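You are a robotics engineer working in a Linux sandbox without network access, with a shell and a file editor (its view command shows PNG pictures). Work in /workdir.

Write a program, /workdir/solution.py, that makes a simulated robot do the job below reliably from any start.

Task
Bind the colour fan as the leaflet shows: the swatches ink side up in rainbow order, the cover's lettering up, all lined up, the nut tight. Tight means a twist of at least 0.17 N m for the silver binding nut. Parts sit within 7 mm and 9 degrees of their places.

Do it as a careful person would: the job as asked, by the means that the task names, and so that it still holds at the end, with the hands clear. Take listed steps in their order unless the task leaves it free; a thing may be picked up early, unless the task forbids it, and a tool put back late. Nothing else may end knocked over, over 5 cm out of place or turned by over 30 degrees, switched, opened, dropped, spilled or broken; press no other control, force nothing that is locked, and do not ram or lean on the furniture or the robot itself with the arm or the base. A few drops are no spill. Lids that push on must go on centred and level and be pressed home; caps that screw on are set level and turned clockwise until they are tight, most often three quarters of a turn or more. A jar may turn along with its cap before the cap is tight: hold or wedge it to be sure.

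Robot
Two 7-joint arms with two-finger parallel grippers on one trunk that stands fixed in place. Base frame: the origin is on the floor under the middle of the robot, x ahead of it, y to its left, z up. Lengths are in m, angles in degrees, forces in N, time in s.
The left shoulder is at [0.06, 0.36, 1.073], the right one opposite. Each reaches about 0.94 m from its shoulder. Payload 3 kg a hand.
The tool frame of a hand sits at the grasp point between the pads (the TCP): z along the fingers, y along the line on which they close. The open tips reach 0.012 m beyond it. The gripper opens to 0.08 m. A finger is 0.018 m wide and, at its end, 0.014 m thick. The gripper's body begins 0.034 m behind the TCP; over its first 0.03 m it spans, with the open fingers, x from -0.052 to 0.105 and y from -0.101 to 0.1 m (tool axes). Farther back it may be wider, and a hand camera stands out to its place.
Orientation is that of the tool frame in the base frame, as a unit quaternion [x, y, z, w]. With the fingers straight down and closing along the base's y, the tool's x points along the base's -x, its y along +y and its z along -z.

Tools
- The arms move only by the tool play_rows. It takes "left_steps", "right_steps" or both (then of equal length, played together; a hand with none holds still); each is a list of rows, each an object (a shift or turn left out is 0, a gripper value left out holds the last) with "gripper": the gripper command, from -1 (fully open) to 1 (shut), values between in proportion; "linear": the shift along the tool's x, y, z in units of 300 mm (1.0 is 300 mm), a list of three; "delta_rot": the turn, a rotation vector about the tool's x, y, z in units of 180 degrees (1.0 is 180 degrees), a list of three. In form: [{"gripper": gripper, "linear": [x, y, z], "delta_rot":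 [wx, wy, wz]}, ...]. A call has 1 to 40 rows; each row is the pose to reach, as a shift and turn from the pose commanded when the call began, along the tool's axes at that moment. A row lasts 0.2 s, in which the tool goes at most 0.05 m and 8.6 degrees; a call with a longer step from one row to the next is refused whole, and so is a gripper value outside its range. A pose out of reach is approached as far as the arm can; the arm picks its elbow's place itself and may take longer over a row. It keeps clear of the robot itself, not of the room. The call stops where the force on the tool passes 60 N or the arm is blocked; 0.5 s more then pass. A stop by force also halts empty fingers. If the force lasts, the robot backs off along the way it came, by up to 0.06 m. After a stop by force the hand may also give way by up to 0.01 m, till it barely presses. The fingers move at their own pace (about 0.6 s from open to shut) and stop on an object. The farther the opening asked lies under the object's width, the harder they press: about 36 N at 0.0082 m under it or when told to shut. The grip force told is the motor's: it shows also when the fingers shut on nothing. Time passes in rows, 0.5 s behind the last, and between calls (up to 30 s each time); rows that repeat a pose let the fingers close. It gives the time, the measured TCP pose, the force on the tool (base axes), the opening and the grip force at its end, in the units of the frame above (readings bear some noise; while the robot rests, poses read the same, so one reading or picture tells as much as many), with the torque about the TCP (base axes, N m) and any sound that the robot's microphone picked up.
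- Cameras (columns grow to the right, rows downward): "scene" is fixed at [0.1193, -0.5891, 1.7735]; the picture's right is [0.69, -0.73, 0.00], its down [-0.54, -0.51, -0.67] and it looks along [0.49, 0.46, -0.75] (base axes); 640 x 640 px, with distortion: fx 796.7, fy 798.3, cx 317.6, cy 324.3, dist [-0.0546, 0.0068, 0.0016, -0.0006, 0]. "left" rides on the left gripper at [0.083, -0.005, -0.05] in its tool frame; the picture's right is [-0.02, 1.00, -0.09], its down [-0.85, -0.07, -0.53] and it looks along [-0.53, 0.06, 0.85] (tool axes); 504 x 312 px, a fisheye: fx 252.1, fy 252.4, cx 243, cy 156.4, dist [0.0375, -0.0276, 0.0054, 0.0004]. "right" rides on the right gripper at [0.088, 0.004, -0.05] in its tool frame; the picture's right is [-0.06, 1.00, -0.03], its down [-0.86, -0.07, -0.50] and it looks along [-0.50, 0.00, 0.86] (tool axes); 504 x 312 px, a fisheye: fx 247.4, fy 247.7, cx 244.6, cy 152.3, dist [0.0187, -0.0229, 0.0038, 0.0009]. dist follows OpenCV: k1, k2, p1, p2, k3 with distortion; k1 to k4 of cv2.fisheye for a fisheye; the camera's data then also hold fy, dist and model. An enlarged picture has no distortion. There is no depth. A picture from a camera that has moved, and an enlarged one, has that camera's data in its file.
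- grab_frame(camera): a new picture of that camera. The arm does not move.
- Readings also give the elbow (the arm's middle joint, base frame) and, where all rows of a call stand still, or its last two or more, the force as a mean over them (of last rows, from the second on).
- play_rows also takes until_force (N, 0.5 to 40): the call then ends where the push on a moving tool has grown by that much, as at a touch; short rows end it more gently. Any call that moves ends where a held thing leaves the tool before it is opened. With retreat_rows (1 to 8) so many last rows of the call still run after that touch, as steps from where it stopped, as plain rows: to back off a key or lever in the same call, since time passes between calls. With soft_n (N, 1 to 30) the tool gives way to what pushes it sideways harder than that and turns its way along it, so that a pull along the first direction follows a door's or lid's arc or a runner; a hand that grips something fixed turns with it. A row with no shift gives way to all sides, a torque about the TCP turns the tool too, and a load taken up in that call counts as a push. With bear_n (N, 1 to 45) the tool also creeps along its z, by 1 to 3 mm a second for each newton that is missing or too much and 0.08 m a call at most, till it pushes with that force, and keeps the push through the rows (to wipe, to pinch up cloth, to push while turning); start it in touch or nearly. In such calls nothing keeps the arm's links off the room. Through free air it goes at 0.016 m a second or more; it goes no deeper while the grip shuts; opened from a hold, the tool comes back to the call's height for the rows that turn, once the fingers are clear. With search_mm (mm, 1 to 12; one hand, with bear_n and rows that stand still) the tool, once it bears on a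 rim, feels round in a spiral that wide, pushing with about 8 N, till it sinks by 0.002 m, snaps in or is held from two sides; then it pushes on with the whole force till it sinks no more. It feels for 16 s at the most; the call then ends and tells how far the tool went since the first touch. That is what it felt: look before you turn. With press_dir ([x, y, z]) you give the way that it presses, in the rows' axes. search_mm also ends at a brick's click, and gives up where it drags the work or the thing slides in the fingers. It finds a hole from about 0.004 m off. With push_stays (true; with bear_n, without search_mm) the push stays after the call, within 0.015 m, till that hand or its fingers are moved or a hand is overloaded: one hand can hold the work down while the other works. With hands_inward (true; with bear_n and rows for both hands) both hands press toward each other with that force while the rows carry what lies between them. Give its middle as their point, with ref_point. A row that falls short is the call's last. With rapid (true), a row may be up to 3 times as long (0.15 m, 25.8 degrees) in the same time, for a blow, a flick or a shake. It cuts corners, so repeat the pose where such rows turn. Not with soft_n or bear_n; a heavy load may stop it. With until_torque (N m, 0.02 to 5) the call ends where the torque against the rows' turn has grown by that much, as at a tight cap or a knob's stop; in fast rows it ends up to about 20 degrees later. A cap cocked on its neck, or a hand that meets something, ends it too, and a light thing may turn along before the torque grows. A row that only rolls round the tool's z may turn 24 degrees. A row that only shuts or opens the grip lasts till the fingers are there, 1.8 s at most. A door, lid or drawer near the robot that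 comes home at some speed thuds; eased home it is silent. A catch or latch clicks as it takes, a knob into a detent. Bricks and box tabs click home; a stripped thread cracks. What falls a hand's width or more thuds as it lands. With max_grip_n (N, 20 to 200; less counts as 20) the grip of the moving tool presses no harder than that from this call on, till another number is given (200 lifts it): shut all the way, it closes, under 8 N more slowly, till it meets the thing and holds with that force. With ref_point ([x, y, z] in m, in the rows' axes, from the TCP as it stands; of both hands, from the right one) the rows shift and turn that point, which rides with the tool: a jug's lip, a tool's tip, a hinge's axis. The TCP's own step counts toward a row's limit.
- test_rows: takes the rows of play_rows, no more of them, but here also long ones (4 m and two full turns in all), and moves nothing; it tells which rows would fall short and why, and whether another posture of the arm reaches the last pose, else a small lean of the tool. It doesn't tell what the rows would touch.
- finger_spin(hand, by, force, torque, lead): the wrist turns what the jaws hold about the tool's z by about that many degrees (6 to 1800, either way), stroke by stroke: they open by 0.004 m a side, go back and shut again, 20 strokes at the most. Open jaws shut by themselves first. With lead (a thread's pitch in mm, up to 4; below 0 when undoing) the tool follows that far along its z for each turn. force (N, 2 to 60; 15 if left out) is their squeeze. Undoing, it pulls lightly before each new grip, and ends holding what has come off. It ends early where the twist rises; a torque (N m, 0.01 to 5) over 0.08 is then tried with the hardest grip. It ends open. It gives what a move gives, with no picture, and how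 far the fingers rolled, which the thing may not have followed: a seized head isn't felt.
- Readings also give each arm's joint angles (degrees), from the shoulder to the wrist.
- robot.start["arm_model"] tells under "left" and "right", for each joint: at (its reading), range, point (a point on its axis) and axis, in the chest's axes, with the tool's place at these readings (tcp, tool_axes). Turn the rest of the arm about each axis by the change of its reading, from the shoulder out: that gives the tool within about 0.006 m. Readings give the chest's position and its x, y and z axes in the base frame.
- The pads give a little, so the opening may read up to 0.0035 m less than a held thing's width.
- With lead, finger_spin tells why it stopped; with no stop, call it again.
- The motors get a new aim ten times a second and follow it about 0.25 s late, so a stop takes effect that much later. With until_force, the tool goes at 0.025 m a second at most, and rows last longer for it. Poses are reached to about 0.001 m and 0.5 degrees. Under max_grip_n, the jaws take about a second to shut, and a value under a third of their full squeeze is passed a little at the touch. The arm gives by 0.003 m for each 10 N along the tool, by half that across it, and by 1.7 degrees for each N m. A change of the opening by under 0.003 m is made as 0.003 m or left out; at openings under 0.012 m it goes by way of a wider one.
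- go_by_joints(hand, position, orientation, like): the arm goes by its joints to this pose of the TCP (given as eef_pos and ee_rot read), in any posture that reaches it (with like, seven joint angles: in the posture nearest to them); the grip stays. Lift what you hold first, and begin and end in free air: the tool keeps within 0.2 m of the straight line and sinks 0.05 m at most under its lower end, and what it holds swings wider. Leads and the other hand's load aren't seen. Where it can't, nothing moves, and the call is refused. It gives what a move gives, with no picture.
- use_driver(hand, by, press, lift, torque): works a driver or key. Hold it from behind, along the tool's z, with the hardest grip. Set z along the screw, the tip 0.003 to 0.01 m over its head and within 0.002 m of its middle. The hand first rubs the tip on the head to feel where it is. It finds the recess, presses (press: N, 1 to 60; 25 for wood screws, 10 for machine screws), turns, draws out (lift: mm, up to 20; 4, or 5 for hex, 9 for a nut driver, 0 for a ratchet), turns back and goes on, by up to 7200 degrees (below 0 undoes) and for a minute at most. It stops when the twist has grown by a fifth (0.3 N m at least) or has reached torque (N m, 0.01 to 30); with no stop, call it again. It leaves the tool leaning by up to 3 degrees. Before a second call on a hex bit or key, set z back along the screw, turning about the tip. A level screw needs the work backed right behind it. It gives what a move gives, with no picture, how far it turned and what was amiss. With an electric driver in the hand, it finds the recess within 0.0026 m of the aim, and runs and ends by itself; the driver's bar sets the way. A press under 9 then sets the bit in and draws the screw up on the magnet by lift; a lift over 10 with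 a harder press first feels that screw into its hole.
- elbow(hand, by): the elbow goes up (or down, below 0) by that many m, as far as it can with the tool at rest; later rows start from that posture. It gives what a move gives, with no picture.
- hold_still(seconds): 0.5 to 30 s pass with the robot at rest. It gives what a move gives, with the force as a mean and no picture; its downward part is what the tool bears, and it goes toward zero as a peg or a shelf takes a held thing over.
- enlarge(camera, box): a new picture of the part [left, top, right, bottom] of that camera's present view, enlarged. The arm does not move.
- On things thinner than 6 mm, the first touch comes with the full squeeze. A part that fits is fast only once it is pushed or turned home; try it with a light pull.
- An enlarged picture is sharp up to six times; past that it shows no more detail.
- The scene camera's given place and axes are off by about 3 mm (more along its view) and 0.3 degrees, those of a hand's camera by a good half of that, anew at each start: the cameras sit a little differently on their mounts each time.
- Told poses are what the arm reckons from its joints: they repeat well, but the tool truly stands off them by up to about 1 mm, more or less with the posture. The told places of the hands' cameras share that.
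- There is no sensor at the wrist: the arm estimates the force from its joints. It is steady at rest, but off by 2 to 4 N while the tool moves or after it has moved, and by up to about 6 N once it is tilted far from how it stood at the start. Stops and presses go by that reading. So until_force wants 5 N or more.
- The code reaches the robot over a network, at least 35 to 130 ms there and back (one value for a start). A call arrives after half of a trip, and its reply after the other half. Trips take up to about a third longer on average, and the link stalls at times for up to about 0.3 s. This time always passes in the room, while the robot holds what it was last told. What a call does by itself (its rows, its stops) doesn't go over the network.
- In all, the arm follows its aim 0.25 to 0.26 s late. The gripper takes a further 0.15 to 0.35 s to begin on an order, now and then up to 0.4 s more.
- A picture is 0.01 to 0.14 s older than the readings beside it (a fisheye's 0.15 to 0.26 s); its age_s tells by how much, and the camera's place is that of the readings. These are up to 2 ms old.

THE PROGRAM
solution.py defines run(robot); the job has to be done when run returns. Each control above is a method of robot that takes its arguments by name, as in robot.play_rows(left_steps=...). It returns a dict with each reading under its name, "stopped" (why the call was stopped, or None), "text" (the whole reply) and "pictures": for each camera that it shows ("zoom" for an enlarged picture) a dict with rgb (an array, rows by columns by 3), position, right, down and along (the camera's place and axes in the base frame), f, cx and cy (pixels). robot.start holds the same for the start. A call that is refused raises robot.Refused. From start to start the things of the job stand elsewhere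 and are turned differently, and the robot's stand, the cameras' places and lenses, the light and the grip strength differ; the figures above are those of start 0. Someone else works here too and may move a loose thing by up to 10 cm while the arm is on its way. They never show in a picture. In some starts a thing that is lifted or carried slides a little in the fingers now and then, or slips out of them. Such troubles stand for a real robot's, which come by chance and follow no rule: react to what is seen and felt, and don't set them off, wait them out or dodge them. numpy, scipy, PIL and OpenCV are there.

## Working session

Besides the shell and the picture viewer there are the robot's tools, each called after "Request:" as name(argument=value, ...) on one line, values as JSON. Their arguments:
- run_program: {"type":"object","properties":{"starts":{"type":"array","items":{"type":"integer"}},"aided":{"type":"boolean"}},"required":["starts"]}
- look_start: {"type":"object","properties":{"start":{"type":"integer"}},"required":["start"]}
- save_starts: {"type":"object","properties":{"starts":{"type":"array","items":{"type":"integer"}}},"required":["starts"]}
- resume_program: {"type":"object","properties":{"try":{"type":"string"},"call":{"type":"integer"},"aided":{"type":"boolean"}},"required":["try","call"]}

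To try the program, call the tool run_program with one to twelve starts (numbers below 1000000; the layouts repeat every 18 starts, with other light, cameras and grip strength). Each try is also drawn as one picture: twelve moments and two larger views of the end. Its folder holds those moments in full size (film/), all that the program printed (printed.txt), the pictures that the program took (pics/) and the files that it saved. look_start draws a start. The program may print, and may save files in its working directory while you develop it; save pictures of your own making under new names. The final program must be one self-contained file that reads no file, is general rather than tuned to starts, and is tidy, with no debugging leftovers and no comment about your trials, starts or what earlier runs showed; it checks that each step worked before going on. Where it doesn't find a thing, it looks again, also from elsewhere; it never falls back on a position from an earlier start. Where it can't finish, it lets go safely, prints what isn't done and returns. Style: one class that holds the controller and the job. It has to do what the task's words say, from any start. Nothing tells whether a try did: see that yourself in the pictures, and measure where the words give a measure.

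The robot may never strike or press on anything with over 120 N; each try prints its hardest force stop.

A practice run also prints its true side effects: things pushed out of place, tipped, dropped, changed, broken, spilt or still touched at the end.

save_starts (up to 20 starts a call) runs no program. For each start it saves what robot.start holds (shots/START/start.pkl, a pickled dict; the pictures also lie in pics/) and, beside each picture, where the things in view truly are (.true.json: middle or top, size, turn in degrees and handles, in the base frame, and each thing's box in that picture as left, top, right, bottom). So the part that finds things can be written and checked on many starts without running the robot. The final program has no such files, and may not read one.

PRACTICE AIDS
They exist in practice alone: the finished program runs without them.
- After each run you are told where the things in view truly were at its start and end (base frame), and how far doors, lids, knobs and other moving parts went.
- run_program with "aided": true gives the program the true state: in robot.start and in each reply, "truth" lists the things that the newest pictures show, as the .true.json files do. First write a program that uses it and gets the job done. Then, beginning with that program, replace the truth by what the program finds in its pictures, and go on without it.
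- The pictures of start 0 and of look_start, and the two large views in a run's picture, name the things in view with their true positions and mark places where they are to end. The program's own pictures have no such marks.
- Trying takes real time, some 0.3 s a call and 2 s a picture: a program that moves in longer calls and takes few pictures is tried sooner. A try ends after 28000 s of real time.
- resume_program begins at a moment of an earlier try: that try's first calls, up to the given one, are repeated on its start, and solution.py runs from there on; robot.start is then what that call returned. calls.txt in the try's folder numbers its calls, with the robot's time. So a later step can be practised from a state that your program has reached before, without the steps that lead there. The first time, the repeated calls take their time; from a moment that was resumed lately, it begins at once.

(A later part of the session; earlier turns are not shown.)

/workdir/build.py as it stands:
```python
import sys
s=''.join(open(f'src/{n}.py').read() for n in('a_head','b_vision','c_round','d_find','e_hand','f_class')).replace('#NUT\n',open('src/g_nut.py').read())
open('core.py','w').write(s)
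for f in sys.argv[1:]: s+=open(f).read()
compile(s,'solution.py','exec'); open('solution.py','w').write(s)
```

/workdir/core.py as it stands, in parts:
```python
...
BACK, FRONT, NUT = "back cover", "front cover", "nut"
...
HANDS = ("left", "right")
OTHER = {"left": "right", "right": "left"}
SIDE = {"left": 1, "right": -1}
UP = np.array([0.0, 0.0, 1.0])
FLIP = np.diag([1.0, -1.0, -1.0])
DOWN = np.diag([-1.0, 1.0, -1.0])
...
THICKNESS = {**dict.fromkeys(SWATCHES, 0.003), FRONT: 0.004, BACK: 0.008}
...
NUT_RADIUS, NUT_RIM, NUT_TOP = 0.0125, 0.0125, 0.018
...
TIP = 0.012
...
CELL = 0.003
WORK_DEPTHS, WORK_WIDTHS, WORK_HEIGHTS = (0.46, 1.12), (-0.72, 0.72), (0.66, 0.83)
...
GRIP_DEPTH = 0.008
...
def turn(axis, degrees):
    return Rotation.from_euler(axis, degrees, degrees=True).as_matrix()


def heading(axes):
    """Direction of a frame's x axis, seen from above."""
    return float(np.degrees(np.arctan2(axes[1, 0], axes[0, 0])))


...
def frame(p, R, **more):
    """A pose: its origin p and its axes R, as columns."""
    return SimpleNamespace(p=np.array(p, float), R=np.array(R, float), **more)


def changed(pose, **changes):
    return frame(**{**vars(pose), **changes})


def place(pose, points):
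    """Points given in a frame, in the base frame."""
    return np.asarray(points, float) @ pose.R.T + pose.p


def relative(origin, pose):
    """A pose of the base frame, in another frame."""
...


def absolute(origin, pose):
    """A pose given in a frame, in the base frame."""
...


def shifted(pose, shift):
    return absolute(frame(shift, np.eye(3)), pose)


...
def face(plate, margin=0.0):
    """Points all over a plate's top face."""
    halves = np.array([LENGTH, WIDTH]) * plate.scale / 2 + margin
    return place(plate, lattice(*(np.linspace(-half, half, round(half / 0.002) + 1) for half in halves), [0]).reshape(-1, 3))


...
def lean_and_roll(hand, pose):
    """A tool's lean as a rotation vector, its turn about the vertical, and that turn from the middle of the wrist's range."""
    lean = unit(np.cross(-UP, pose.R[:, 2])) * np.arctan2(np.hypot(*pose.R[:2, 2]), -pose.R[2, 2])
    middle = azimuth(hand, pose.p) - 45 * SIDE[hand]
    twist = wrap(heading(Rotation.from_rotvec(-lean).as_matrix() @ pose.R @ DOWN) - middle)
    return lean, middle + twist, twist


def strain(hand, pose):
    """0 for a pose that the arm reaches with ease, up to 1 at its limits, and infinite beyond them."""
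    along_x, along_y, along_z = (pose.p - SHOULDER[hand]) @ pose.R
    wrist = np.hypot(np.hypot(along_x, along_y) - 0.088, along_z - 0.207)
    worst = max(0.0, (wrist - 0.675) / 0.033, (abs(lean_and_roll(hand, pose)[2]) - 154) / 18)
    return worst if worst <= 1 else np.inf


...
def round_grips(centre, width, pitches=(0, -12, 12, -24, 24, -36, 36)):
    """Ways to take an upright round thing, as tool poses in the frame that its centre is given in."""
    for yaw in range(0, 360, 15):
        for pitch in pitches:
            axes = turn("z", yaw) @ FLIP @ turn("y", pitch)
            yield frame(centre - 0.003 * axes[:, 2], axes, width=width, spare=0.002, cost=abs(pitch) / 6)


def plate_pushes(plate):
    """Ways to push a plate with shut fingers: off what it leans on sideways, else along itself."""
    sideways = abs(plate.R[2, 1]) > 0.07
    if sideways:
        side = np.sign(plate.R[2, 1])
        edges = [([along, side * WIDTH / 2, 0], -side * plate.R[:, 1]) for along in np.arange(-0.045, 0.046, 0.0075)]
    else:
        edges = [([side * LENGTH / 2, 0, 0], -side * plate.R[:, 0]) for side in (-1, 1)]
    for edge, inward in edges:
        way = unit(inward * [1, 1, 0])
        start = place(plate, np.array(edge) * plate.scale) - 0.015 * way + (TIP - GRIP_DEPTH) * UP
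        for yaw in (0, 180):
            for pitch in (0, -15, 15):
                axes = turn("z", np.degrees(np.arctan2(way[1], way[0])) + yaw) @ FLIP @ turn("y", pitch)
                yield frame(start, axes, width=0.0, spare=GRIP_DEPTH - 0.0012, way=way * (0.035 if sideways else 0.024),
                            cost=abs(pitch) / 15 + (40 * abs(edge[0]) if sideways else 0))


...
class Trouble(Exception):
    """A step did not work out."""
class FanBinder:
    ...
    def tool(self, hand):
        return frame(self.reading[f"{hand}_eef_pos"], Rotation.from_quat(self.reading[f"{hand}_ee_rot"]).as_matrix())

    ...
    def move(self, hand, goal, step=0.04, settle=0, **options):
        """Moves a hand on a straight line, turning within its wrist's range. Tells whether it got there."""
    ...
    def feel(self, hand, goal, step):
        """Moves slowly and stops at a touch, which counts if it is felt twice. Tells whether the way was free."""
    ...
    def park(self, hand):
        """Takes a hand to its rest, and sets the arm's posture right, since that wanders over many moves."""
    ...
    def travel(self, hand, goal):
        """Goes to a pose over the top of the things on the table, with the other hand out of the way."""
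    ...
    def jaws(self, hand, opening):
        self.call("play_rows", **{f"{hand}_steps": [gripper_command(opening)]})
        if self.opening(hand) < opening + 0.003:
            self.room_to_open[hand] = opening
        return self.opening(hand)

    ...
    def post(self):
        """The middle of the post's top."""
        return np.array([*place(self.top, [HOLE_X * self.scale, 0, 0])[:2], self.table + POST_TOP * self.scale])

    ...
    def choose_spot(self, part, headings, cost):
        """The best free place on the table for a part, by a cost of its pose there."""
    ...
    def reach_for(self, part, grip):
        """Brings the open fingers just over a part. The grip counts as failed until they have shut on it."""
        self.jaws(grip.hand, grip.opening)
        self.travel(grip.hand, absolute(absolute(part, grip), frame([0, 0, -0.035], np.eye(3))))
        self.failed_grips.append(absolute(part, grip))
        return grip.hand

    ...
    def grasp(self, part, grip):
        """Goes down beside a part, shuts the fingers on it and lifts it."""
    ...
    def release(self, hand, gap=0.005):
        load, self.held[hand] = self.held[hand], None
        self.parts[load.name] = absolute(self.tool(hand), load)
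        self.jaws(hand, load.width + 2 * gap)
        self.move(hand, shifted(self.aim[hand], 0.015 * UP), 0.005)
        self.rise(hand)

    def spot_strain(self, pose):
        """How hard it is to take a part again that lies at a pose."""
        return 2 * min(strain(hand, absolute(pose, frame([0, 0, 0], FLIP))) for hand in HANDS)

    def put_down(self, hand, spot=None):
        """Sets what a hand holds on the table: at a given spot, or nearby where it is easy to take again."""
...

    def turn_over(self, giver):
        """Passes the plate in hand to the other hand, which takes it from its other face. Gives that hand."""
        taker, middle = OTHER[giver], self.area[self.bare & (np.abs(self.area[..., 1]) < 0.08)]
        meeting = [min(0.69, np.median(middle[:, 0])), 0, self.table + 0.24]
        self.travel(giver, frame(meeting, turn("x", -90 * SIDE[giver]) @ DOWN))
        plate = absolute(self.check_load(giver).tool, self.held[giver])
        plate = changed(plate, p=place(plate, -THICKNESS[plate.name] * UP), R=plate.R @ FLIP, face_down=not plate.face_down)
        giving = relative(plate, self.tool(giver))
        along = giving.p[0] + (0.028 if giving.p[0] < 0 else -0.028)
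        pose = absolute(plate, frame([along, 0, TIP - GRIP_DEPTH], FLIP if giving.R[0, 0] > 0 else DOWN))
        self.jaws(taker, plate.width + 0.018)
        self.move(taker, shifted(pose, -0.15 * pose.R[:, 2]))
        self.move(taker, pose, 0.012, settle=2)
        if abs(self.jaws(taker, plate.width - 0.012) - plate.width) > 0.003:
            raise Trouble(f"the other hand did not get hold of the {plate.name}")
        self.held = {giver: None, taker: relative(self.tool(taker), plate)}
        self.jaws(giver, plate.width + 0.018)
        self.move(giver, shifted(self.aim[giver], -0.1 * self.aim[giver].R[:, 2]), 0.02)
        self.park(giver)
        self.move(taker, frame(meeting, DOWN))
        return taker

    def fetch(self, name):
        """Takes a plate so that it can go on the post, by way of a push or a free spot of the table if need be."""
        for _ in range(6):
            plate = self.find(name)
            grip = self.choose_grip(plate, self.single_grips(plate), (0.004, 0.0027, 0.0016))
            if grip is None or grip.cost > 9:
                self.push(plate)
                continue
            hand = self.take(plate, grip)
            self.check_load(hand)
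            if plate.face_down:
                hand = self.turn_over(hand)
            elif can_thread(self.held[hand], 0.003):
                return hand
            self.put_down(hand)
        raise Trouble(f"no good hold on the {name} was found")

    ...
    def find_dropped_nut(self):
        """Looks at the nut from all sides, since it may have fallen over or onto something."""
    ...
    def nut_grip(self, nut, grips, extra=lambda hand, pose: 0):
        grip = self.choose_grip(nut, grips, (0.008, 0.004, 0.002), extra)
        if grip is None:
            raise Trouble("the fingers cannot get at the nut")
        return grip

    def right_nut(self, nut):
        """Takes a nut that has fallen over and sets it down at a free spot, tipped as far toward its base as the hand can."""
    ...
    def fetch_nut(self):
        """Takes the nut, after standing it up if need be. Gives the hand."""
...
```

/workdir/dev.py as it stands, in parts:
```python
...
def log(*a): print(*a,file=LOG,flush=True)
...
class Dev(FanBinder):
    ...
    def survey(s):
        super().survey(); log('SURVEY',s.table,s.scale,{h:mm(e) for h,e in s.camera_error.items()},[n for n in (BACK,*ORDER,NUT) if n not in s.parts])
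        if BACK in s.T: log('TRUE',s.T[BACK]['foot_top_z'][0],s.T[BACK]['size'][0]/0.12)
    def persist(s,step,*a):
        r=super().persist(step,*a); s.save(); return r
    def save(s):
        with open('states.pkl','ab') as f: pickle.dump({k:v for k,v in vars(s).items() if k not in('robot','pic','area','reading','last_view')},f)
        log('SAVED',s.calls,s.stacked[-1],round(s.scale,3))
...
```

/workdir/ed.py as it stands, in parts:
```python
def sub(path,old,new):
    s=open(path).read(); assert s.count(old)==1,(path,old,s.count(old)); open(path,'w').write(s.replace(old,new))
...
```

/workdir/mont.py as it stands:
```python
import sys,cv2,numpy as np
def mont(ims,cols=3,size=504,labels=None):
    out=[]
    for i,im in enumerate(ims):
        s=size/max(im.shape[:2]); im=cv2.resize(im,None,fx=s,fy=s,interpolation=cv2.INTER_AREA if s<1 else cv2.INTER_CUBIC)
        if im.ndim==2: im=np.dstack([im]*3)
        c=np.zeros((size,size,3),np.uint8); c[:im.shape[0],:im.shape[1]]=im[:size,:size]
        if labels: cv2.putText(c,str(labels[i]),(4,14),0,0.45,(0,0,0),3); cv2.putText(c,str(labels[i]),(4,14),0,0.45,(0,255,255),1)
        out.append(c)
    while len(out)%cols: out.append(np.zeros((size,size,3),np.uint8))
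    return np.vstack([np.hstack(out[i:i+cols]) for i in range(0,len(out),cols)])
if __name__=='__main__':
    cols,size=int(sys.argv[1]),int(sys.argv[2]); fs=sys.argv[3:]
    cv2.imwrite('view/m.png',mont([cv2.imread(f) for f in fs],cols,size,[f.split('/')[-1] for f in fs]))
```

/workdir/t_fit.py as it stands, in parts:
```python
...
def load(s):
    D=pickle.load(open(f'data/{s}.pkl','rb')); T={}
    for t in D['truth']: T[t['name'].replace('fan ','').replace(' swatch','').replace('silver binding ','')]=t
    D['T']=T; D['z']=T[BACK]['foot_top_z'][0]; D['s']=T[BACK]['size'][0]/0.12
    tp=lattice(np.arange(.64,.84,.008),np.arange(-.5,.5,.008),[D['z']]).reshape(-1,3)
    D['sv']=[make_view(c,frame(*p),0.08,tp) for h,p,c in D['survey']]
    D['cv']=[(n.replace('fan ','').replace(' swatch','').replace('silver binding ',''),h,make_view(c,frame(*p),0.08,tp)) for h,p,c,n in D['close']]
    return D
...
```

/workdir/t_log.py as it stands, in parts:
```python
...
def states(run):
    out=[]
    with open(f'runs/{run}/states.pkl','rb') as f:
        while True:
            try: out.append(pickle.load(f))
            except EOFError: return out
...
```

```bash
cd /workdir && cat src/g_nut.py dev.py x_right.py; cat rep.sh
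```

```text
    def pinch(self, hand, pose):
        """Shuts the open fingers on the sides of the stack."""
        self.feel(hand, pose, 0.004)
        if self.tool(hand).p[2] > pose.p[2] + 0.004 or abs(self.jaws(hand, 0.025) - WIDTH * self.scale) > 0.004:
            raise Trouble("the plates could not be lined up")

    def side_poses(self):
        """Poses for pinching the foot of the stack."""
        return [self.on_fan(self.top, [along, 0, TIP + 0.0025 + pitch / 10000], axes @ turn("y", -pitch))
                for along in np.arange(-0.04, 0.011, 0.01) for axes, pitch in ((FLIP, 0), (DOWN, 0), (DOWN, 14))]

    def line_up(self, poses, extra=lambda hand, pose: 0, posture=None):
        """Pinches the stack near the post, where its plates stand out least, and keeps hold of it. Gives the hand."""
        stack = frame([*self.top.p[:2], self.table], np.eye(3), name="stack")
        grips = [frame(pose.p - stack.p, pose.R, width=width, spare=0.001,
                       cost=40 * np.linalg.norm(pose.p - self.post()) + 150 * (0.07 - width))
                 for pose in poses for width in np.linspace(WIDTH * self.scale + 0.002, 0.07, 7)]
        grip = self.choose_grip(stack, grips, (0.003,), extra)
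        if grip is None:
            raise Trouble("there is no room beside the stack")
        hand, pose = grip.hand, absolute(stack, grip)
        self.jaws(hand, grip.opening)
        if posture:
            self.travel(hand, shifted(pose, 0.11 * UP))
            self.set_posture(hand, posture)
        self.travel(hand, shifted(pose, (self.stack_height() + 0.005) * UP))
        self.fanned = True
        for height in (0, self.stack_height() - 0.019) if self.stack_height() > 0.02 else ():
            self.pinch(hand, shifted(pose, height * UP))
            self.jaws(hand, grip.opening)
        self.pinch(hand, pose)
        self.skew, self.fanned = 0.0, False
        return hand

    def square(self):
        """Lines the plates up."""
        self.line_up(self.side_poses())
        self.let_go()

    # Binding

    def find_dropped_nut(self):
        """Looks at the nut from all sides, since it may have fallen over or onto something."""
        for _ in range(4):
            around, views = self.parts[NUT].p, []
            for aside in (0, 90, 180, 270):
                with suppress(Trouble):
                    hand, pose = self.viewpoint(around, aside)
                    self.travel(hand, pose)
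                    views.append(self.look(hand))
            cells = self.cells_around(around, 0.08)
            nut = views and find_fallen_nut(views, self.area[cells], self.allowed[cells], self.scale)
            if nut and nut.support > 0.18:
                self.parts[NUT] = nut
                nut.p[2] = max(nut.p[2], self.table)
                if np.linalg.norm((nut.p - around)[:2]) < 0.04:
                    return nut
            else:
                self.find(NUT)
        raise Trouble("the nut was not found")

    def nut_grip(self, nut, grips, extra=lambda hand, pose: 0):
        grip = self.choose_grip(nut, grips, (0.008, 0.004, 0.002), extra)
        if grip is None:
            raise Trouble("the fingers cannot get at the nut")
        return grip

    def right_nut(self, nut):
        """Takes a nut that has fallen over and sets it down at a free spot, tipped as far toward its base as the hand can."""
        middle, width = changed(nut, p=place(nut, NUT_RIM / 2 * UP), R=turn("z", heading(nut.R[:, ::-1]))), 2 * NUT_RADIUS * self.scale
        grips = [changed(grip, cost=4 - grip.cost, spare=0.007) for grip in round_grips(0 * UP, width, (0, -12, -24))
                 if nut.R[2, 2] < -0.5 or abs(heading(grip.R)) < 1]
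        grip = self.nut_grip(middle, grips)
        hand = self.reach_for(middle, grip)
        self.grasp(middle, grip)
        spot = shifted(self.choose_spot(middle, [0], lambda pose: self.spot_strain(pose) + 0.3 / np.linalg.norm(pose.p - self.post())), 0.015 * UP)
        leaning = self.nut_grip(spot, round_grips(0 * UP, width, (40,)), lambda either, pose: -pose.R[0, 2] if either == hand else np.inf)
        self.put_down(hand, absolute(absolute(spot, leaning), self.held[hand]))

    def fetch_nut(self):
        """Takes the nut, after standing it up if need be. Gives the hand."""
        for _ in range(5):
            nut = self.find_dropped_nut() if NUT in self.handled else self.find(NUT)
            if nut.R[2, 2] > 0.5:
                grips = [changed(grip, cost=grip.cost + 600 * higher) for higher in (0, 0.004)
                         for grip in round_grips((0.0115 + higher) * UP, 2 * NUT_RADIUS * self.scale)]
                hand = self.take(nut, self.nut_grip(nut, grips))
                self.check_load(hand)
                if can_thread(self.held[hand]):
                    return hand
                self.put_down(hand)
            else:
                self.right_nut(nut)
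        raise Trouble("no good hold on the nut was found")

    def touch_cover(self, hand):
        """Sets the nut in hand on the front cover for a moment, which tells how deep it sits in the fingers."""
        above = self.aim[hand]
        if self.feel(hand, shifted(above, -0.032 * UP), 0.002):
            self.stack_moved = True
            raise Trouble("the front cover was not felt")
        view, load = self.check_load(hand), self.held[hand]
        load.p = relative(view.tool, at_level(view, absolute(view.tool, load), self.top.p[2])).p
        self.move(hand, above, 0.008)

    def seat(self, hand):
        """Presses the nut in hand onto the post, feeling for the thread if it stays on the post's top again."""
        for attempt in range(5):
            post = self.locate_post(hand)
            post[2] = self.top.p[2] + (POST_TOP - FAN_HEIGHT) * self.scale
            self.touch_cover(hand)
            self.aim_at_post(hand, post)
            self.feel(hand, shifted(self.aim[hand], -0.012 * UP), 0.001)
            for search in ({}, {"search_mm": 3})[:attempt + 1]:
                self.move(hand, self.aim[hand], settle=3, bear_n=8, **search)
                sunk = post[2] - absolute(self.tool(hand), self.held[hand]).p[2]
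                if sunk > 0.008:
                    break
                if sunk > 0.0016:
                    return
            if self.fan_comes_along(hand):
                self.feel(hand, shifted(self.aim[hand], -0.02 * UP), 0.002)
                return
        raise Trouble("the nut did not go onto the post")

    def fan_comes_along(self, hand):
        """Lifts the nut a little and looks whether the fan hangs on it."""
        self.move(hand, shifted(self.aim[hand], 0.014 * UP), 0.004, until_force=20)
        view = self.check_load(hand)
        covers = [fit_plate([view], shifted(self.top, lift * UP)) for lift in (0.0, 0.012)]
        return mouth(max(covers, key=lambda cover: cover.closeness))[2] > mouth(self.top)[2] + 0.006

    def nut_is_on(self):
        """Finds the stack and looks whether the nut is on its post."""
        hole = place(self.find(self.top.name), [HOLE_X * self.scale, 0, 0])
        nut = fit_shape([self.last_view], hole + 0.005 * UP, round_outline(NUT_SHAPE * self.scale), (0.0016, 0.0016, 0.0072))
        dome = overhead([self.last_view], "pale", nut.p + (NUT_RIM * UP + 0.006 * ring(12)) * self.scale).mean()
        self.nut_on = bool(nut.support > 0.2 and dome > 0.2)
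        return self.nut_on

    def roll(self, hand, degrees, step=23.5, regrip=False, **options):
        """Turns a hand about its own axis, clockwise as seen from above. Tells whether a twist stopped it."""
        count = max(1, int(np.ceil(abs(degrees) / step)))
        rows = [{"delta_rot": [0, 0, float(degrees) * k / count / 180]} for k in range(1, count + 1)]
        if regrip:
            rows = [gripper_command(2 * NUT_RADIUS * self.scale + 0.009), *rows, rows[-1], {**rows[-1], **gripper_command(0.012)}]
        stopped = self.call("play_rows", **{f"{hand}_steps": rows}, **options)["stopped"]
        self.aim[hand] = self.tool(hand)
        if stopped and "torque" not in stopped and "left the tool" not in stopped:
            raise Trouble(f"the {hand} hand was held up")
        return bool(stopped)

    def twists(self, hand, middle):
        """Turns a hand through a stroke in small steps, unless it is drawn aside. Gives the twist after each step."""
        for _ in range(12):
            self.roll(hand, HALF_STROKE / 6, 3)
            yield self.reading[f"{hand}_moment"][2]
            if np.linalg.norm(self.tool(hand).p - middle.p) > 0.0035:
                return

    def screw(self, hand, middle):
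        """Runs the nut down in quick strokes, then tightens it in slow ones until many readings show enough twist."""
        self.roll(hand, -HALF_STROKE)
        idle, felt, slowly, tight = np.mean(list(self.twists(hand, middle))), [], False, False
        for _ in range(55):
            back = wrap(heading(self.tool(hand).R) - heading(middle.R)) - HALF_STROKE
            self.roll(hand, back, regrip=True, max_grip_n=NUT_GRIP if slowly else 200)
            if abs(self.opening(hand) - 2 * NUT_RADIUS * self.scale) > 0.004:
                raise Trouble("the fingers missed the nut")
            if slowly:
                for twist in self.twists(hand, middle):
                    felt.append(twist - idle)
                    tight = feels_tight(felt)
                    if tight:
                        break
                slowly = max(np.mean(felt[-3:]), np.mean(felt[-12:])) > TWIST_ERROR
            else:
                slowly = self.roll(hand, 2 * HALF_STROKE, 18, until_torque=SNUG_TWIST)
                slowly |= self.reading[f"{hand}_moment"][2] - idle > TIGHT_TWIST + TWIST_ERROR
            self.strokes += 1
            slowly |= self.strokes > QUICK_STROKES
            if tight or np.linalg.norm(self.tool(hand).p - middle.p) > 0.002:
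                self.jaws(hand, 2 * NUT_RADIUS * self.scale + 0.012)
                self.move(hand, middle)
            if tight:
                return
        raise Trouble("the nut does not get tight")

    def sight_cover(self, hand, middle):
        """Looks at the front cover from over the nut."""
        self.move(hand, shifted(middle, 0.045 * UP), settle=1)
        return self.settle([self.look(hand)], self.top)

    def nut_gap(self, hand, middle):
        """Feels with shut fingers how far over the front cover the nut sits."""
        self.jaws(hand, 0.0)
        self.move(hand, shifted(middle, 0.028 * UP), 0.01)
        self.feel(hand, shifted(middle, 0.008 * UP), 0.002)
        return self.tool(hand).p[2] - TIP - self.table - (FAN_HEIGHT + NUT_TOP) * self.scale

    def tighten(self):
        """One hand lines the fan up and holds it while the other turns the nut."""
        holder, hold = self.tail_grip(self.top)
        hand = OTHER[holder]
        self.line_up([hold], lambda either, pose: 0 if either == holder else np.inf, HOLD_JOINTS)
        middle = self.on_fan(self.top, [HOLE_X * self.scale, 0, FAN_HEIGHT * self.scale + TIP + 0.004], FLIP)
        self.jaws(hand, 2 * NUT_RADIUS * self.scale + 0.018)
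        cover = self.sight_cover(hand, middle)
        if cover.support > 0.4:
            middle.p[:2] = place(cover, [HOLE_X * self.scale, 0, 0])[:2]
        self.move(hand, shifted(middle, 0.03 * UP), 0.01)
        if not self.feel(hand, middle, 0.004):
            raise Trouble("the fingers did not get beside the nut")
        self.screw(hand, middle)
        cover = self.sight_cover(hand, middle)
        if cover.support > 0.4 and abs(cover.R[:, 0] @ self.tool(holder).R[:, 1]) > np.sin(np.radians(4)):
            raise Trouble("the front cover turned along with the nut")
        if not -0.005 < self.nut_gap(hand, middle) < 0.0025:
            raise Trouble("the nut does not sit on the front cover")
        self.let_go()

    def bind(self):
        """Puts the nut on the post and tightens it on the lined-up plates."""
        if not self.nut_is_on():
            self.prepare_stack()
            hand = self.fetch_nut()
            self.seat(hand)
            self.release(hand)
            if not self.nut_is_on():
                raise Trouble("the nut did not stay on the post")
        self.place_stack()
        self.prepare_stack()
        self.tighten()



import pickle, sys, time, traceback
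LOG=open('log.txt','w')
def log(*a): print(*a,file=LOG,flush=True)
def mm(v): return '['+' '.join(f'{x*1e3:.1f}' for x in v)+']'
def show(x):
    if isinstance(x,SimpleNamespace):
        if hasattr(x,'rgb'): return f'v{x.n}'
        return f"<{getattr(x,'name','')}{mm(x.p)} h{heading(x.R):.1f} t{tilt(x):.1f}"+''.join(f" {k[:3]}={getattr(x,k):.3g}" for k in('support','misfit','cost','opening','face_down') if getattr(x,k,0))+(' '+x.hand if hasattr(x,'hand') else '')+(' way'+mm(x.way) if hasattr(x,'way') else '')+'>'
    if isinstance(x,np.ndarray) and x.shape==(3,): return mm(x)
    if isinstance(x,(list,tuple)): return '('+','.join(map(show,x))+')'
    if isinstance(x,float): return f'{x:.4g}'
    return str(x) if isinstance(x,(str,int,bool,np.bool_,type(None))) else '.'
class Dev(FanBinder):
    troubles=0
    def __init__(s,robot):
        super().__init__(robot); s.n=0; s.calls=0; s.T={}; s.depth=0; Dev.t0=s.reading['clock']
    def call(s,control,**kw):
        if s.reading['clock']-s.t0>1150 or s.troubles>7: raise SystemError('cut off')
        s.calls+=1; r=super().call(control,**kw)
        for t in r.get('truth',[]): s.T[t['name'].replace('fan ','').replace(' swatch','').replace('silver binding ','')]=t
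        if control=='enlarge': s.pic=r['pictures']['zoom']
        elif 'left_eef_pos' not in r: pass
        else:
            h=kw.get('hand') or ('left' if 'left_steps' in kw else 'right'); t=s.tool(h)
            log(' '*s.depth+f"#{s.calls} {control} {h} {mm(t.p)} y{heading(t.R@DOWN):.1f} t{tilt(t):.1f} F{r[h+'_contact_force']} Mz{r[h+'_moment'][2]} w{r[h+'_width']} g{r[h+'_grasp_force']} J{r[h+'_joint angles'][2]:.0f} @{r['clock']} {(r['stopped'] or '')[:200]}"+''.join(' SHORT '+l for l in r['text'].split('\n') if 'out of reach' in l)+""+(' TEXT '+' / '.join(l for l in r['text'].split('\n') if not l.startswith(('left_','right_','chest','clock'))) if control!='play_rows' or 'search_mm' in kw else '')+''.join(f' SOUND {v}' for k,v in r.items() if 'sound' in k or 'heard' in k or 'micro' in k))
        return r
    def look(s,hand):
        v=super().look(hand); s.n+=1; v.n=s.n
        pic=dict(s.pic); rgb=pic.pop('rgb'); cv2.imwrite(f'v{s.n:03d}.jpg',np.asarray(rgb,np.uint8)[:,:,::-1],[cv2.IMWRITE_JPEG_QUALITY,95,cv2.IMWRITE_JPEG_SAMPLING_FACTOR,0x111111])
        with open('views.pkl','ab') as f: pickle.dump((s.n,pic,frame(v.p,v.R),v.tool,v.opening,hand,s.held[hand]),f)
        return v
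    def rel(s,hand):
        s.T={}; s.call('grab_frame',camera=hand)
        if NUT in s.T and BACK in s.T: log('   REL nut',(s.T[NUT]['yaw']-s.T[BACK]['yaw'])%360,'cover',wrap(s.T['front cover']['yaw']-s.T[BACK]['yaw']),s.T[NUT]['foot_top_z'],s.T[NUT]['centre'],s.T[NUT]['tilt'],'Mz',s.reading[hand+'_moment'][2])
    def roll(s,hand,degrees,step=23.5,**k):
        r=super().roll(hand,degrees,step,**k)
        if s.opening(hand)<0.03 and (step<5 or r or k.get('max_grip_n',200)<200): s.rel(hand)
        return r
    def seat(s,hand):
        super().seat(hand); log('   SUNK',mm([s.lastpost[2]-absolute(s.tool(hand),s.held[hand]).p[2]])); s.rel(hand)
    def aim_at_post(s,hand,post):
        s.lastpost=post; super().aim_at_post(hand,post)
    def touch_cover(s,hand):
        super().touch_cover(hand); log('   TOUCHED',show(s.held[hand]))
    def twists(s,hand,m):
        log('   STROKE',s.strokes); return super().twists(hand,m)
    def nut_gap(s,hand,m):
        r=super().nut_gap(hand,m); s.rel(hand); return r
    def survey(s):
        super().survey(); log('SURVEY',s.table,s.scale,{h:mm(e) for h,e in s.camera_error.items()},[n for n in (BACK,*ORDER,NUT) if n not in s.parts])
        if BACK in s.T: log('TRUE',s.T[BACK]['foot_top_z'][0],s.T[BACK]['size'][0]/0.12)
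    def persist(s,step,*a):
        r=super().persist(step,*a); s.save(); return r
    def save(s):
        with open('states.pkl','ab') as f: pickle.dump({k:v for k,v in vars(s).items() if k not in('robot','pic','area','reading','last_view')},f)
        log('SAVED',s.calls,s.stacked[-1],round(s.scale,3))
def traced(name):
    f=getattr(Dev,name)
    def g(s,*a,**k):
        if name in OPEN: log(' '*s.depth+name.upper(),*map(show,a))
        s.depth+=1
        try: r=f(s,*a,**k)
        except Trouble as e:
            if not hasattr(e,'seen'): e.seen=1; Dev.troubles+='slip' not in str(e); log('TROUBLE',name,e,'#',s.calls,'v',s.n)
            raise
        finally: s.depth-=1
        more=''
        if name=='check_load': more=show(s.held[a[0]])
        if name[:4]=='find' and (a or [NUT])[0] in s.T: t=s.T[(a or [NUT])[0]]; more=f"true {t['centre']} {wrap(t['yaw']+180)} {t['tilt']}"
        if name=='sight_post': more=show(s.top)+mm(place(s.top,[HOLE_X*s.scale,0,0]))
        if r is not None and not (name=='choose_grip' and sys._getframe(1).f_code.co_name=='outlook'): log(' '*s.depth+name,'->',show(r),f'v{s.n}',more)
        return r
    setattr(Dev,name,g)
OPEN=('take','put_down','push','fetch','place_stack','thread','add_plate','square','seat','tighten','bind','press_down','screw','turn_over','right_nut','fetch_nut')
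for _n in OPEN+('find','find_dropped_nut','nut_gap','nut_is_on','sight_cover','choose_grip','choose_spot','check_load','sight_post','on_post','fan_comes_along','look_at_laid'):
    if hasattr(Dev,_n): traced(_n)
def run(robot):
    t=time.time(); d=Dev(robot)
    try: d.run()
    except Exception: log('CRASH',traceback.format_exc()); d.save()
    log('END',d.reading['clock'],round(time.time()-t),round(time.process_time()),d.stacked)

def run(robot):
    d=Dev(robot); Dev.t0=1e6; rng=np.random.default_rng(int(1e4*robot.start['left_eef_pos'][0]))
    try:
        d.survey(); d.save(); d.persist(d.place_stack)
        def drag():
            h=d.fetch('purple'); h=d.turn_over(h); d.put_down(h); p=d.find('purple'); d.push(p); d.find('purple')
        d.persist(drag); d.persist(d.add_plate,'purple')
        def tip(kind):
            h=d.fetch_nut()
            spot=d.choose_spot(absolute(d.tool(h),d.held[h]),[0],lambda p:d.spot_strain(p)+0.4/np.linalg.norm(p.p-d.post())).p
            if kind=='stack': spot=place(d.top,[-0.01,0,0]); d.travel(h,frame(spot+0.035*UP,d.top.R@FLIP))
            else: d.travel(h,frame(spot+kind[1]*UP,FLIP@turn('y',kind[0])))
            d.held[h]=None; d.jaws(h,0.04); d.parts[NUT].p=spot.copy(); d.rise(h,0.15); d.park(h)
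        for kind in ((60,0.045),'stack',(70,0.08)):
            log('KIND',kind); d.persist(tip,kind)
        d.persist(lambda:d.put_down(d.fetch_nut()))
    except Exception: log('CRASH',traceback.format_exc())
for d in runs/$1_start*; do echo "== $d"; head -1 $d/printed.txt | cut -c1-100; grep -E "SURVEY|^TRUE|TROUBLE|^END|CRASH|SOUND|Error|PUSH|TURN_OVER|SQUARE|PRESS_DOWN|nut_gap|SHORT|SUNK|comes_along|SAVED [0-9]* red" $d/log.txt | sed "s/\['back cover.*'\(.*\)'\]/\1/; s/{'left.*}//; s/\(\.[0-9]\{4\}\)[0-9]*/\1/g; s/^ *//" | cut -c1-110 | head -${2:-16} | tr '\n' '|'; echo " putdowns $(grep -c PUT_DOWN $d/log.txt) sights $(grep -c 'sight_post' $d/log.txt)"; done
```

```bash
cd /workdir && grep -E "choose_spot|choose_grip|find ->|PUT_DOWN|TURN_OVER|PUSH|TROUBLE" runs/044_start64/log.txt | cut -c1-170 | head -30; sed -n 1,75p src/b_vision.py
```

```text
 find -> <back cover[748.0 9.9 752.4] h149.3 t0.0 sup=0.939 mis=0.0121> v7 true [0.748, 0.01, 0.767] 149.0 0
 choose_spot -> <back cover[685.0 9.0 752.4] h-110.0 t0.0> v7 
 choose_grip -> <[44.6 0.0 36.8] h0.0 t0.0 cos=0.831 ope=0.0241 left> v7 
 PUT_DOWN left <back cover[685.0 9.0 752.4] h-110.0 t0.0>
 find -> <back cover[685.5 8.8 752.4] h-110.2 t0.0 sup=0.918 mis=0.02> v9 true [0.686, 0.009, 0.767] -110.0 0
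 choose_spot -> <back cover[685.0 9.0 752.4] h-110.0 t0.0> v9 
 find -> <purple[802.4 201.1 761.6] h-24.4 t0.0 sup=1 mis=0.0145> v10 true [0.803, 0.202, 0.76] -24.0 0
 choose_grip -> <[-9.0 0.0 4.0] h0.0 t0.0 cos=1.03 ope=0.0486 left> v10 
TURN_OVER left
PUT_DOWN right
 choose_spot -> <purple[622.0 -90.0 747.4] h149.7 t0.0> v13 
find -> <purple[622.7 -91.1 747.4] h149.9 t0.0 sup=1 mis=0.0132 fac=1> v14 true [0.622, -0.09, 0.746] 150.0 180
PUSH <purple[622.7 -91.1 747.4] h149.9 t0.0 sup=1 mis=0.0132 fac=1>
 choose_grip -> <[-0.0 -0.0 13.0] h-149.9 t0.0 cos=3.65 right way[-21.6 12.5 0.0]> v14 
find -> <purple[602.8 -78.4 747.4] h150.1 t0.0 sup=1 mis=0.0118 fac=1> v15 true [0.603, -0.077, 0.746] 150.0 180
 find -> <purple[602.9 -78.2 747.4] h150.0 t0.0 sup=1 mis=0.0132 fac=1> v16 true [0.603, -0.077, 0.746] 150.0 180
  find -> <purple[602.8 -78.0 747.4] h150.0 t0.0 sup=1 mis=0.0136 fac=1> v17 true [0.603, -0.077, 0.746] 150.0 180
  choose_grip -> <[-0.0 0.0 4.0] h0.0 t0.0 cos=2.06 ope=0.049 right> v17 
  TURN_OVER right
  PUT_DOWN left
   choose_spot -> <purple[604.0 -81.0 747.4] h120.0 t0.0> v20 
  find -> <purple[603.3 -81.5 747.4] h120.0 t0.0 sup=0.962 mis=0.00536> v21 true [0.604, -0.081, 0.746] 120.0 0
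  choose_grip -> <[-30.3 0.0 4.0] h0.0 t0.0 cos=5.28 ope=0.049 right> v21 
  PUT_DOWN right
   choose_spot -> <purple[604.0 -81.0 747.4] h119.9 t0.0> v23 
  find -> <purple[604.5 -82.7 747.4] h119.9 t0.0 sup=0.924 mis=0.00127> v24 true [0.605, -0.081, 0.746] 120.0 0
  choose_grip -> <[-30.3 0.0 4.0] h0.0 t0.0 cos=5.28 ope=0.049 right> v24 
  PUT_DOWN right
   choose_spot -> <purple[604.0 -81.0 747.4] h119.6 t0.0> v26 
  find -> <purple[604.3 -82.1 747.4] h119.7 t0.0 sup=0.939 mis=0.000791> v27 true [0.605, -0.081, 0.746] 120.0 0
def turn(axis, degrees):
    return Rotation.from_euler(axis, degrees, degrees=True).as_matrix()


def heading(axes):
    """Direction of a frame's x axis, seen from above."""
    return float(np.degrees(np.arctan2(axes[1, 0], axes[0, 0])))


def wrap(degrees):
    return (degrees + 180.0) % 360.0 - 180.0


def angle_between(axes_a, axes_b):
    return float(np.degrees(Rotation.from_matrix(axes_a.T @ axes_b).magnitude()))


def unit(vectors):
    return vectors / np.maximum(np.linalg.norm(vectors, axis=-1, keepdims=True), 1e-12)


def frame(p, R, **more):
    """A pose: its origin p and its axes R, as columns."""
    return SimpleNamespace(p=np.array(p, float), R=np.array(R, float), **more)


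def changed(pose, **changes):
    return frame(**{**vars(pose), **changes})


def place(pose, points):
    """Points given in a frame, in the base frame."""
    return np.asarray(points, float) @ pose.R.T + pose.p


def relative(origin, pose):
    """A pose of the base frame, in another frame."""
    return changed(pose, p=(pose.p - origin.p) @ origin.R, R=origin.R.T @ pose.R)


def absolute(origin, pose):
    """A pose given in a frame, in the base frame."""
    return changed(pose, p=place(origin, pose.p), R=origin.R @ pose.R)


def shifted(pose, shift):
    return absolute(frame(shift, np.eye(3)), pose)


def tilt(pose):
    """The angle between a frame's z axis and the vertical."""
    return float(np.degrees(np.arcsin(min(1.0, np.hypot(*pose.R[:2, 2])))))


def levelled(pose):
    return changed(pose, R=turn("z", heading(pose.R)))


def lattice(xs, ys, zs):
    return np.stack(np.meshgrid(xs, ys, zs, indexing="ij"), -1).astype(float)


def ring(count):
    angles = np.arange(count) * 2 * np.pi / count
    return np.stack([np.cos(angles), np.sin(angles), np.zeros(count)], 1)


def project(view, points):
    """Pixels (column, row) at which a view shows points of the base frame."""
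    x, y, z = np.moveaxis((points - view.p) @ view.R, -1, 0)
    if view.fisheye is None:
        gain = 1 / np.maximum(z, 1e-4)
    else:
        radius = np.maximum(np.hypot(x, y), 1e-9)
        theta = np.arctan2(radius, z)
```

```bash
cd /workdir && python3 build.py >/dev/null && cat t_log.py | head -40 && cat > /tmp/b.py <<'E'
import sys; sys.path.insert(0,'/workdir')
from core import *
import pickle,glob
for d in sorted(glob.glob('/workdir/runs/044_start*'))+sorted(glob.glob('/workdir/runs/039_start*')):
    f=open(d+'/states.pkl','rb'); s=pickle.load(f)
    b=s['bare']; xs=np.arange(*WORK_DEPTHS,CELL); ys=np.arange(*WORK_WIDTHS,CELL)
    print(d[-12:],[round(float(xs[b[:,j]].min(initial=9)),3) for j in range(100,400,30)])
E
python3 /tmp/b.py
```

```text
import pickle,cv2,numpy as np
from core import *
import core
def states(run):
    out=[]
    with open(f'runs/{run}/states.pkl','rb') as f:
        while True:
            try: out.append(pickle.load(f))
            except EOFError: return out
def ctl(run,k=-1):
    s=FanBinder.__new__(FanBinder); vars(s).update(states(run)[k])
    s.area=lattice(np.arange(*WORK_DEPTHS, CELL), np.arange(*WORK_WIDTHS, CELL), [s.table])[:, :, 0]
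    for p in s.parts.values(): vars(p).setdefault('face_down',False)
    return s
def raw(run):
    out={}
    with open(f'runs/{run}/views.pkl','rb') as f:
        while True:
            try: t=pickle.load(f); out[t[0]]=t
            except EOFError: return out
def getview(run,n,s=None):
    s=s or ctl(run); _,pic,cam,tool,op,hand,held=raw(run)[n]
    pic=dict(pic,rgb=cv2.imread(f'runs/{run}/v{n:03d}.jpg')[:,:,::-1])
    if n<=6: cam=shifted(cam,-tool.R@s.camera_error[hand])
    v=make_view(pic,cam,tool,op,s.area[::3,::3][s.bare[::3,::3]]); v.hand=hand; v.held=held and changed(held,face_down=getattr(held,'face_down',False)); v.n=n; v.im=np.ascontiguousarray(pic['rgb'][:,:,::-1]); return v
def dots(v,pts,col=(0,0,255),im=None,k=1):
    for p in project(v,np.asarray(pts).reshape(-1,3)): cv2.circle(v.im if im is None else im,tuple(int(x) for x in np.round(((p+.5)*k-.5)*8)),8,col,-1,cv2.LINE_AA,3)
/044_start64 [0.46, 0.484, 0.505, 0.526, 0.547, 0.568, 0.592, 0.613, 0.637, 0.658]
/044_start67 [0.619, 0.61, 0.601, 0.592, 0.583, 0.577, 0.568, 0.559, 0.55, 0.544]
/044_start73 [0.526, 0.523, 0.517, 0.514, 0.511, 0.508, 0.502, 0.499, 0.496, 0.493]
/039_start50 [0.649, 0.637, 0.628, 0.616, 0.607, 0.595, 0.583, 0.574, 0.562, 0.553]
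/039_start57 [0.568, 0.571, 0.574, 0.574, 0.577, 0.58, 0.583, 0.583, 0.586, 0.589]
/039_start67 [0.619, 0.61, 0.601, 0.595, 0.583, 0.577, 0.568, 0.559, 0.55, 0.544]
/039_start69 [0.727, 0.709, 0.691, 0.676, 0.658, 0.643, 0.625, 0.607, 0.589, 0.571]
/039_start73 [0.526, 0.52, 0.517, 0.514, 0.511, 0.508, 0.502, 0.499, 0.496, 0.493]
/039_start74 [0.544, 0.547, 0.55, 0.553, 0.556, 0.559, 0.562, 0.565, 0.568, 0.571]
```

```bash
cd /workdir && python3 mont.py 3 420 runs/044_start64/v001.jpg runs/044_start64/v004.jpg runs/044_start64/v021.jpg
```

```text
(no output)
```

View /workdir/view/m.png

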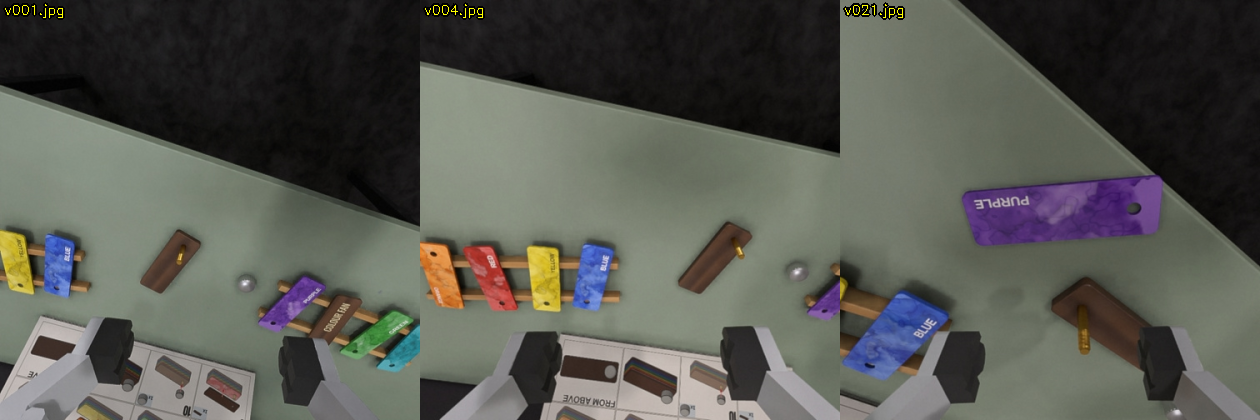

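```bash
cd /workdir && cat ed.py && python3 - <<'E'
from ed import *
sub(F,'''        """How hard it is to take a part again that lies at a pose."""
        return 2 * min(strain(hand, absolute(pose, frame([0, 0, 0], FLIP))) for hand in HANDS)
''','''        """How hard it is to take a part again that lies at a pose, where the post may be in the hand's way."""
        reach = min(strain(hand, absolute(pose, frame([0, 0, 0], FLIP))) for hand in HANDS)
        return 2 * reach + 60 * max(0.0, 0.125 - np.linalg.norm((pose.p - self.post())[:2]))
''')
s=open(F).read()
a=s.index('    def turn_over('); b=s.index('    def fetch(')
s=s[:a]+'''    def turn_over(self, giver):
        """Passes the part in hand to the other hand, which takes it from its other face. Gives that hand."""
        taker, middle = OTHER[giver], self.area[self.bare & (np.abs(self.area[..., 1]) < 0.08)]
        meeting = [min(0.69, np.median(middle[:, 0])), 0, self.table + 0.24]
        self.travel(giver, frame(meeting, turn("x", -90 * SIDE[giver]) @ DOWN))
        part, pose = (absolute(self.tool(giver), pose) for pose in counter_grip(self.held[giver], SIDE[giver]))
        self.jaws(taker, part.width + 0.018)
        self.move(taker, shifted(pose, -0.15 * pose.R[:, 2]))
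        self.move(taker, pose, 0.012, settle=2)
        if abs(self.jaws(taker, part.width - 0.012) - part.width) > 0.003:
            raise Trouble(f"the other hand did not get hold of the {part.name}")
        self.held = {giver: None, taker: relative(self.tool(taker), part)}
        self.jaws(giver, part.width + 0.018)
        self.move(giver, shifted(self.aim[giver], -0.1 * self.aim[giver].R[:, 2]), 0.02)
        self.park(giver)
        self.move(taker, frame(meeting, DOWN))
        return taker

'''+s[b:]
open(F,'w').write(s)
sub(E,'''def plate_pushes(plate):''','''def counter_grip(load, side):
    """For a part that is held upside down: its pose the right way up, and the other hand's, both in the holding hand's frame."""
    if load.name == NUT:
        upright = changed(load, p=place(load, NUT_RIM / 2 * UP), R=load.R @ FLIP)
        return upright, frame(place(upright, 0.0145 * UP), turn("z", 90 * side) @ FLIP)
    upright = changed(load, p=place(load, -THICKNESS[load.name] * UP), R=load.R @ FLIP, face_down=not load.face_down)
    held_at = -upright.p @ upright.R[:, 0]
    free = held_at - np.copysign(0.028, held_at)
    return upright, absolute(upright, frame([free, 0, TIP - GRIP_DEPTH], FLIP if load.R[0, 0] > 0 else DOWN))


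def plate_pushes(plate):''')
s=open(G).read()
a=s.index('    def right_nut('); b=s.index('    def fetch_nut(')
s=s[:a]+'''    def right_nut(self, nut):
        """Stands a fallen nut on its base: from its top by way of the other hand, from its side by setting it down tipped."""
        middle = changed(nut, p=place(nut, NUT_RIM / 2 * UP), R=turn("z", heading(nut.R[:, ::-1])))
        width, upside_down = 2 * NUT_RADIUS * self.scale, nut.R[2, 2] < -0.5
        if upside_down:
            grips = round_grips(0 * UP, width, (0,))
        else:
            grips = [changed(grip, cost=4 - grip.cost, spare=0.007) for grip in round_grips(0 * UP, width, (0, -12, -24))
                     if abs(heading(grip.R)) < 1]
        grip = self.nut_grip(middle, grips)
        hand = self.reach_for(middle, grip)
        self.grasp(middle, grip)
        if upside_down:
            self.put_down(self.turn_over(hand))
        else:
            spot = shifted(self.choose_spot(middle, [0], self.spot_strain), 0.015 * UP)
            tipped = self.nut_grip(spot, round_grips(0 * UP, width, (40,)), lambda either, pose: -pose.R[0, 2] if either == hand else np.inf)
            self.put_down(hand, absolute(absolute(spot, tipped), self.held[hand]))

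'''+s[b:]
open(G,'w').write(s)
E
cat > x_right.py <<'E'

def run(robot):
    d=Dev(robot); Dev.t0=1e6; rng=np.random.default_rng(int(1e4*robot.start['left_eef_pos'][0]))
    try:
        d.survey(); d.save(); d.persist(d.place_stack)
        def flip():
            h=d.fetch_nut(); L=d.held[h]; L.p=place(L,NUT_RIM/2*UP); h=d.turn_over(h); L=d.held[h]; L.p=place(L,-0.0058*UP); d.put_down(h)
        def side():
            nut=d.find_dropped_nut(); w=2*NUT_RADIUS*d.scale
            middle=changed(nut,p=place(nut,0.0115*UP)); grip=d.nut_grip(middle,round_grips(0*UP,w,(-24,)))
            h=d.reach_for(middle,grip); d.grasp(middle,grip)
            spot=d.choose_spot(middle,[0],d.spot_strain).p
            d.travel(h,frame(spot+0.03*UP,FLIP@turn('y',58)))
            d.feel(h,shifted(d.aim[h],-0.02*UP),0.002); d.release(h)
        for step in (flip,side):
            log('KIND',step.__name__); d.persist(step)
            d.persist(lambda:d.put_down(d.fetch_nut()))
        def twice():
            h=d.fetch('purple'); h=d.turn_over(h); d.put_down(h)
        d.persist(twice); d.persist(d.add_plate,'purple')
    except Exception: log('CRASH',traceback.format_exc())
E
python3 build.py && python3 build.py dev.py x_right.py && python3 - <<'E'
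import sys; sys.path.insert(0,'/workdir')
from core import *
for g in HANDS:
    T=frame([.68,0,1.0],turn("x",-90*SIDE[g])@DOWN)
    load=frame([0,0,.003],FLIP,name=NUT)
    u,p=(absolute(T,q) for q in counter_grip(load,SIDE[g]))
    print(g,np.round(p.R,2).T,p.p,lean_and_roll(OTHER[g],p))
E
```

```text
def sub(path,old,new):
    s=open(path).read(); assert s.count(old)==1,(path,old,s.count(old)); open(path,'w').write(s.replace(old,new))
def between(path,a,b,new):
    s=open(path).read(); i=s.index(a); j=s.index(b,i+1); open(path,'w').write(s[:i]+new+s[j:])
A,B,C,D,E,F,G=('src/'+n+'.py' for n in('a_head','b_vision','c_round','d_find','e_hand','f_class','g_nut'))
left [[-0.  0. -1.]
 [-1. -0.  0.]
 [ 0.  1.  0.]] [ 0.68    -0.01125  1.     ] (array([1.57079633, 0.        , 0.        ]), 90.0, 15.642246457208728)
right [[-0. -0. -1.]
 [ 1. -0. -0.]
 [ 0. -1.  0.]] [0.68    0.01125 1.     ] (array([-1.57079633,  0.        ,  0.        ]), -90.0, -15.642246457208728)
```

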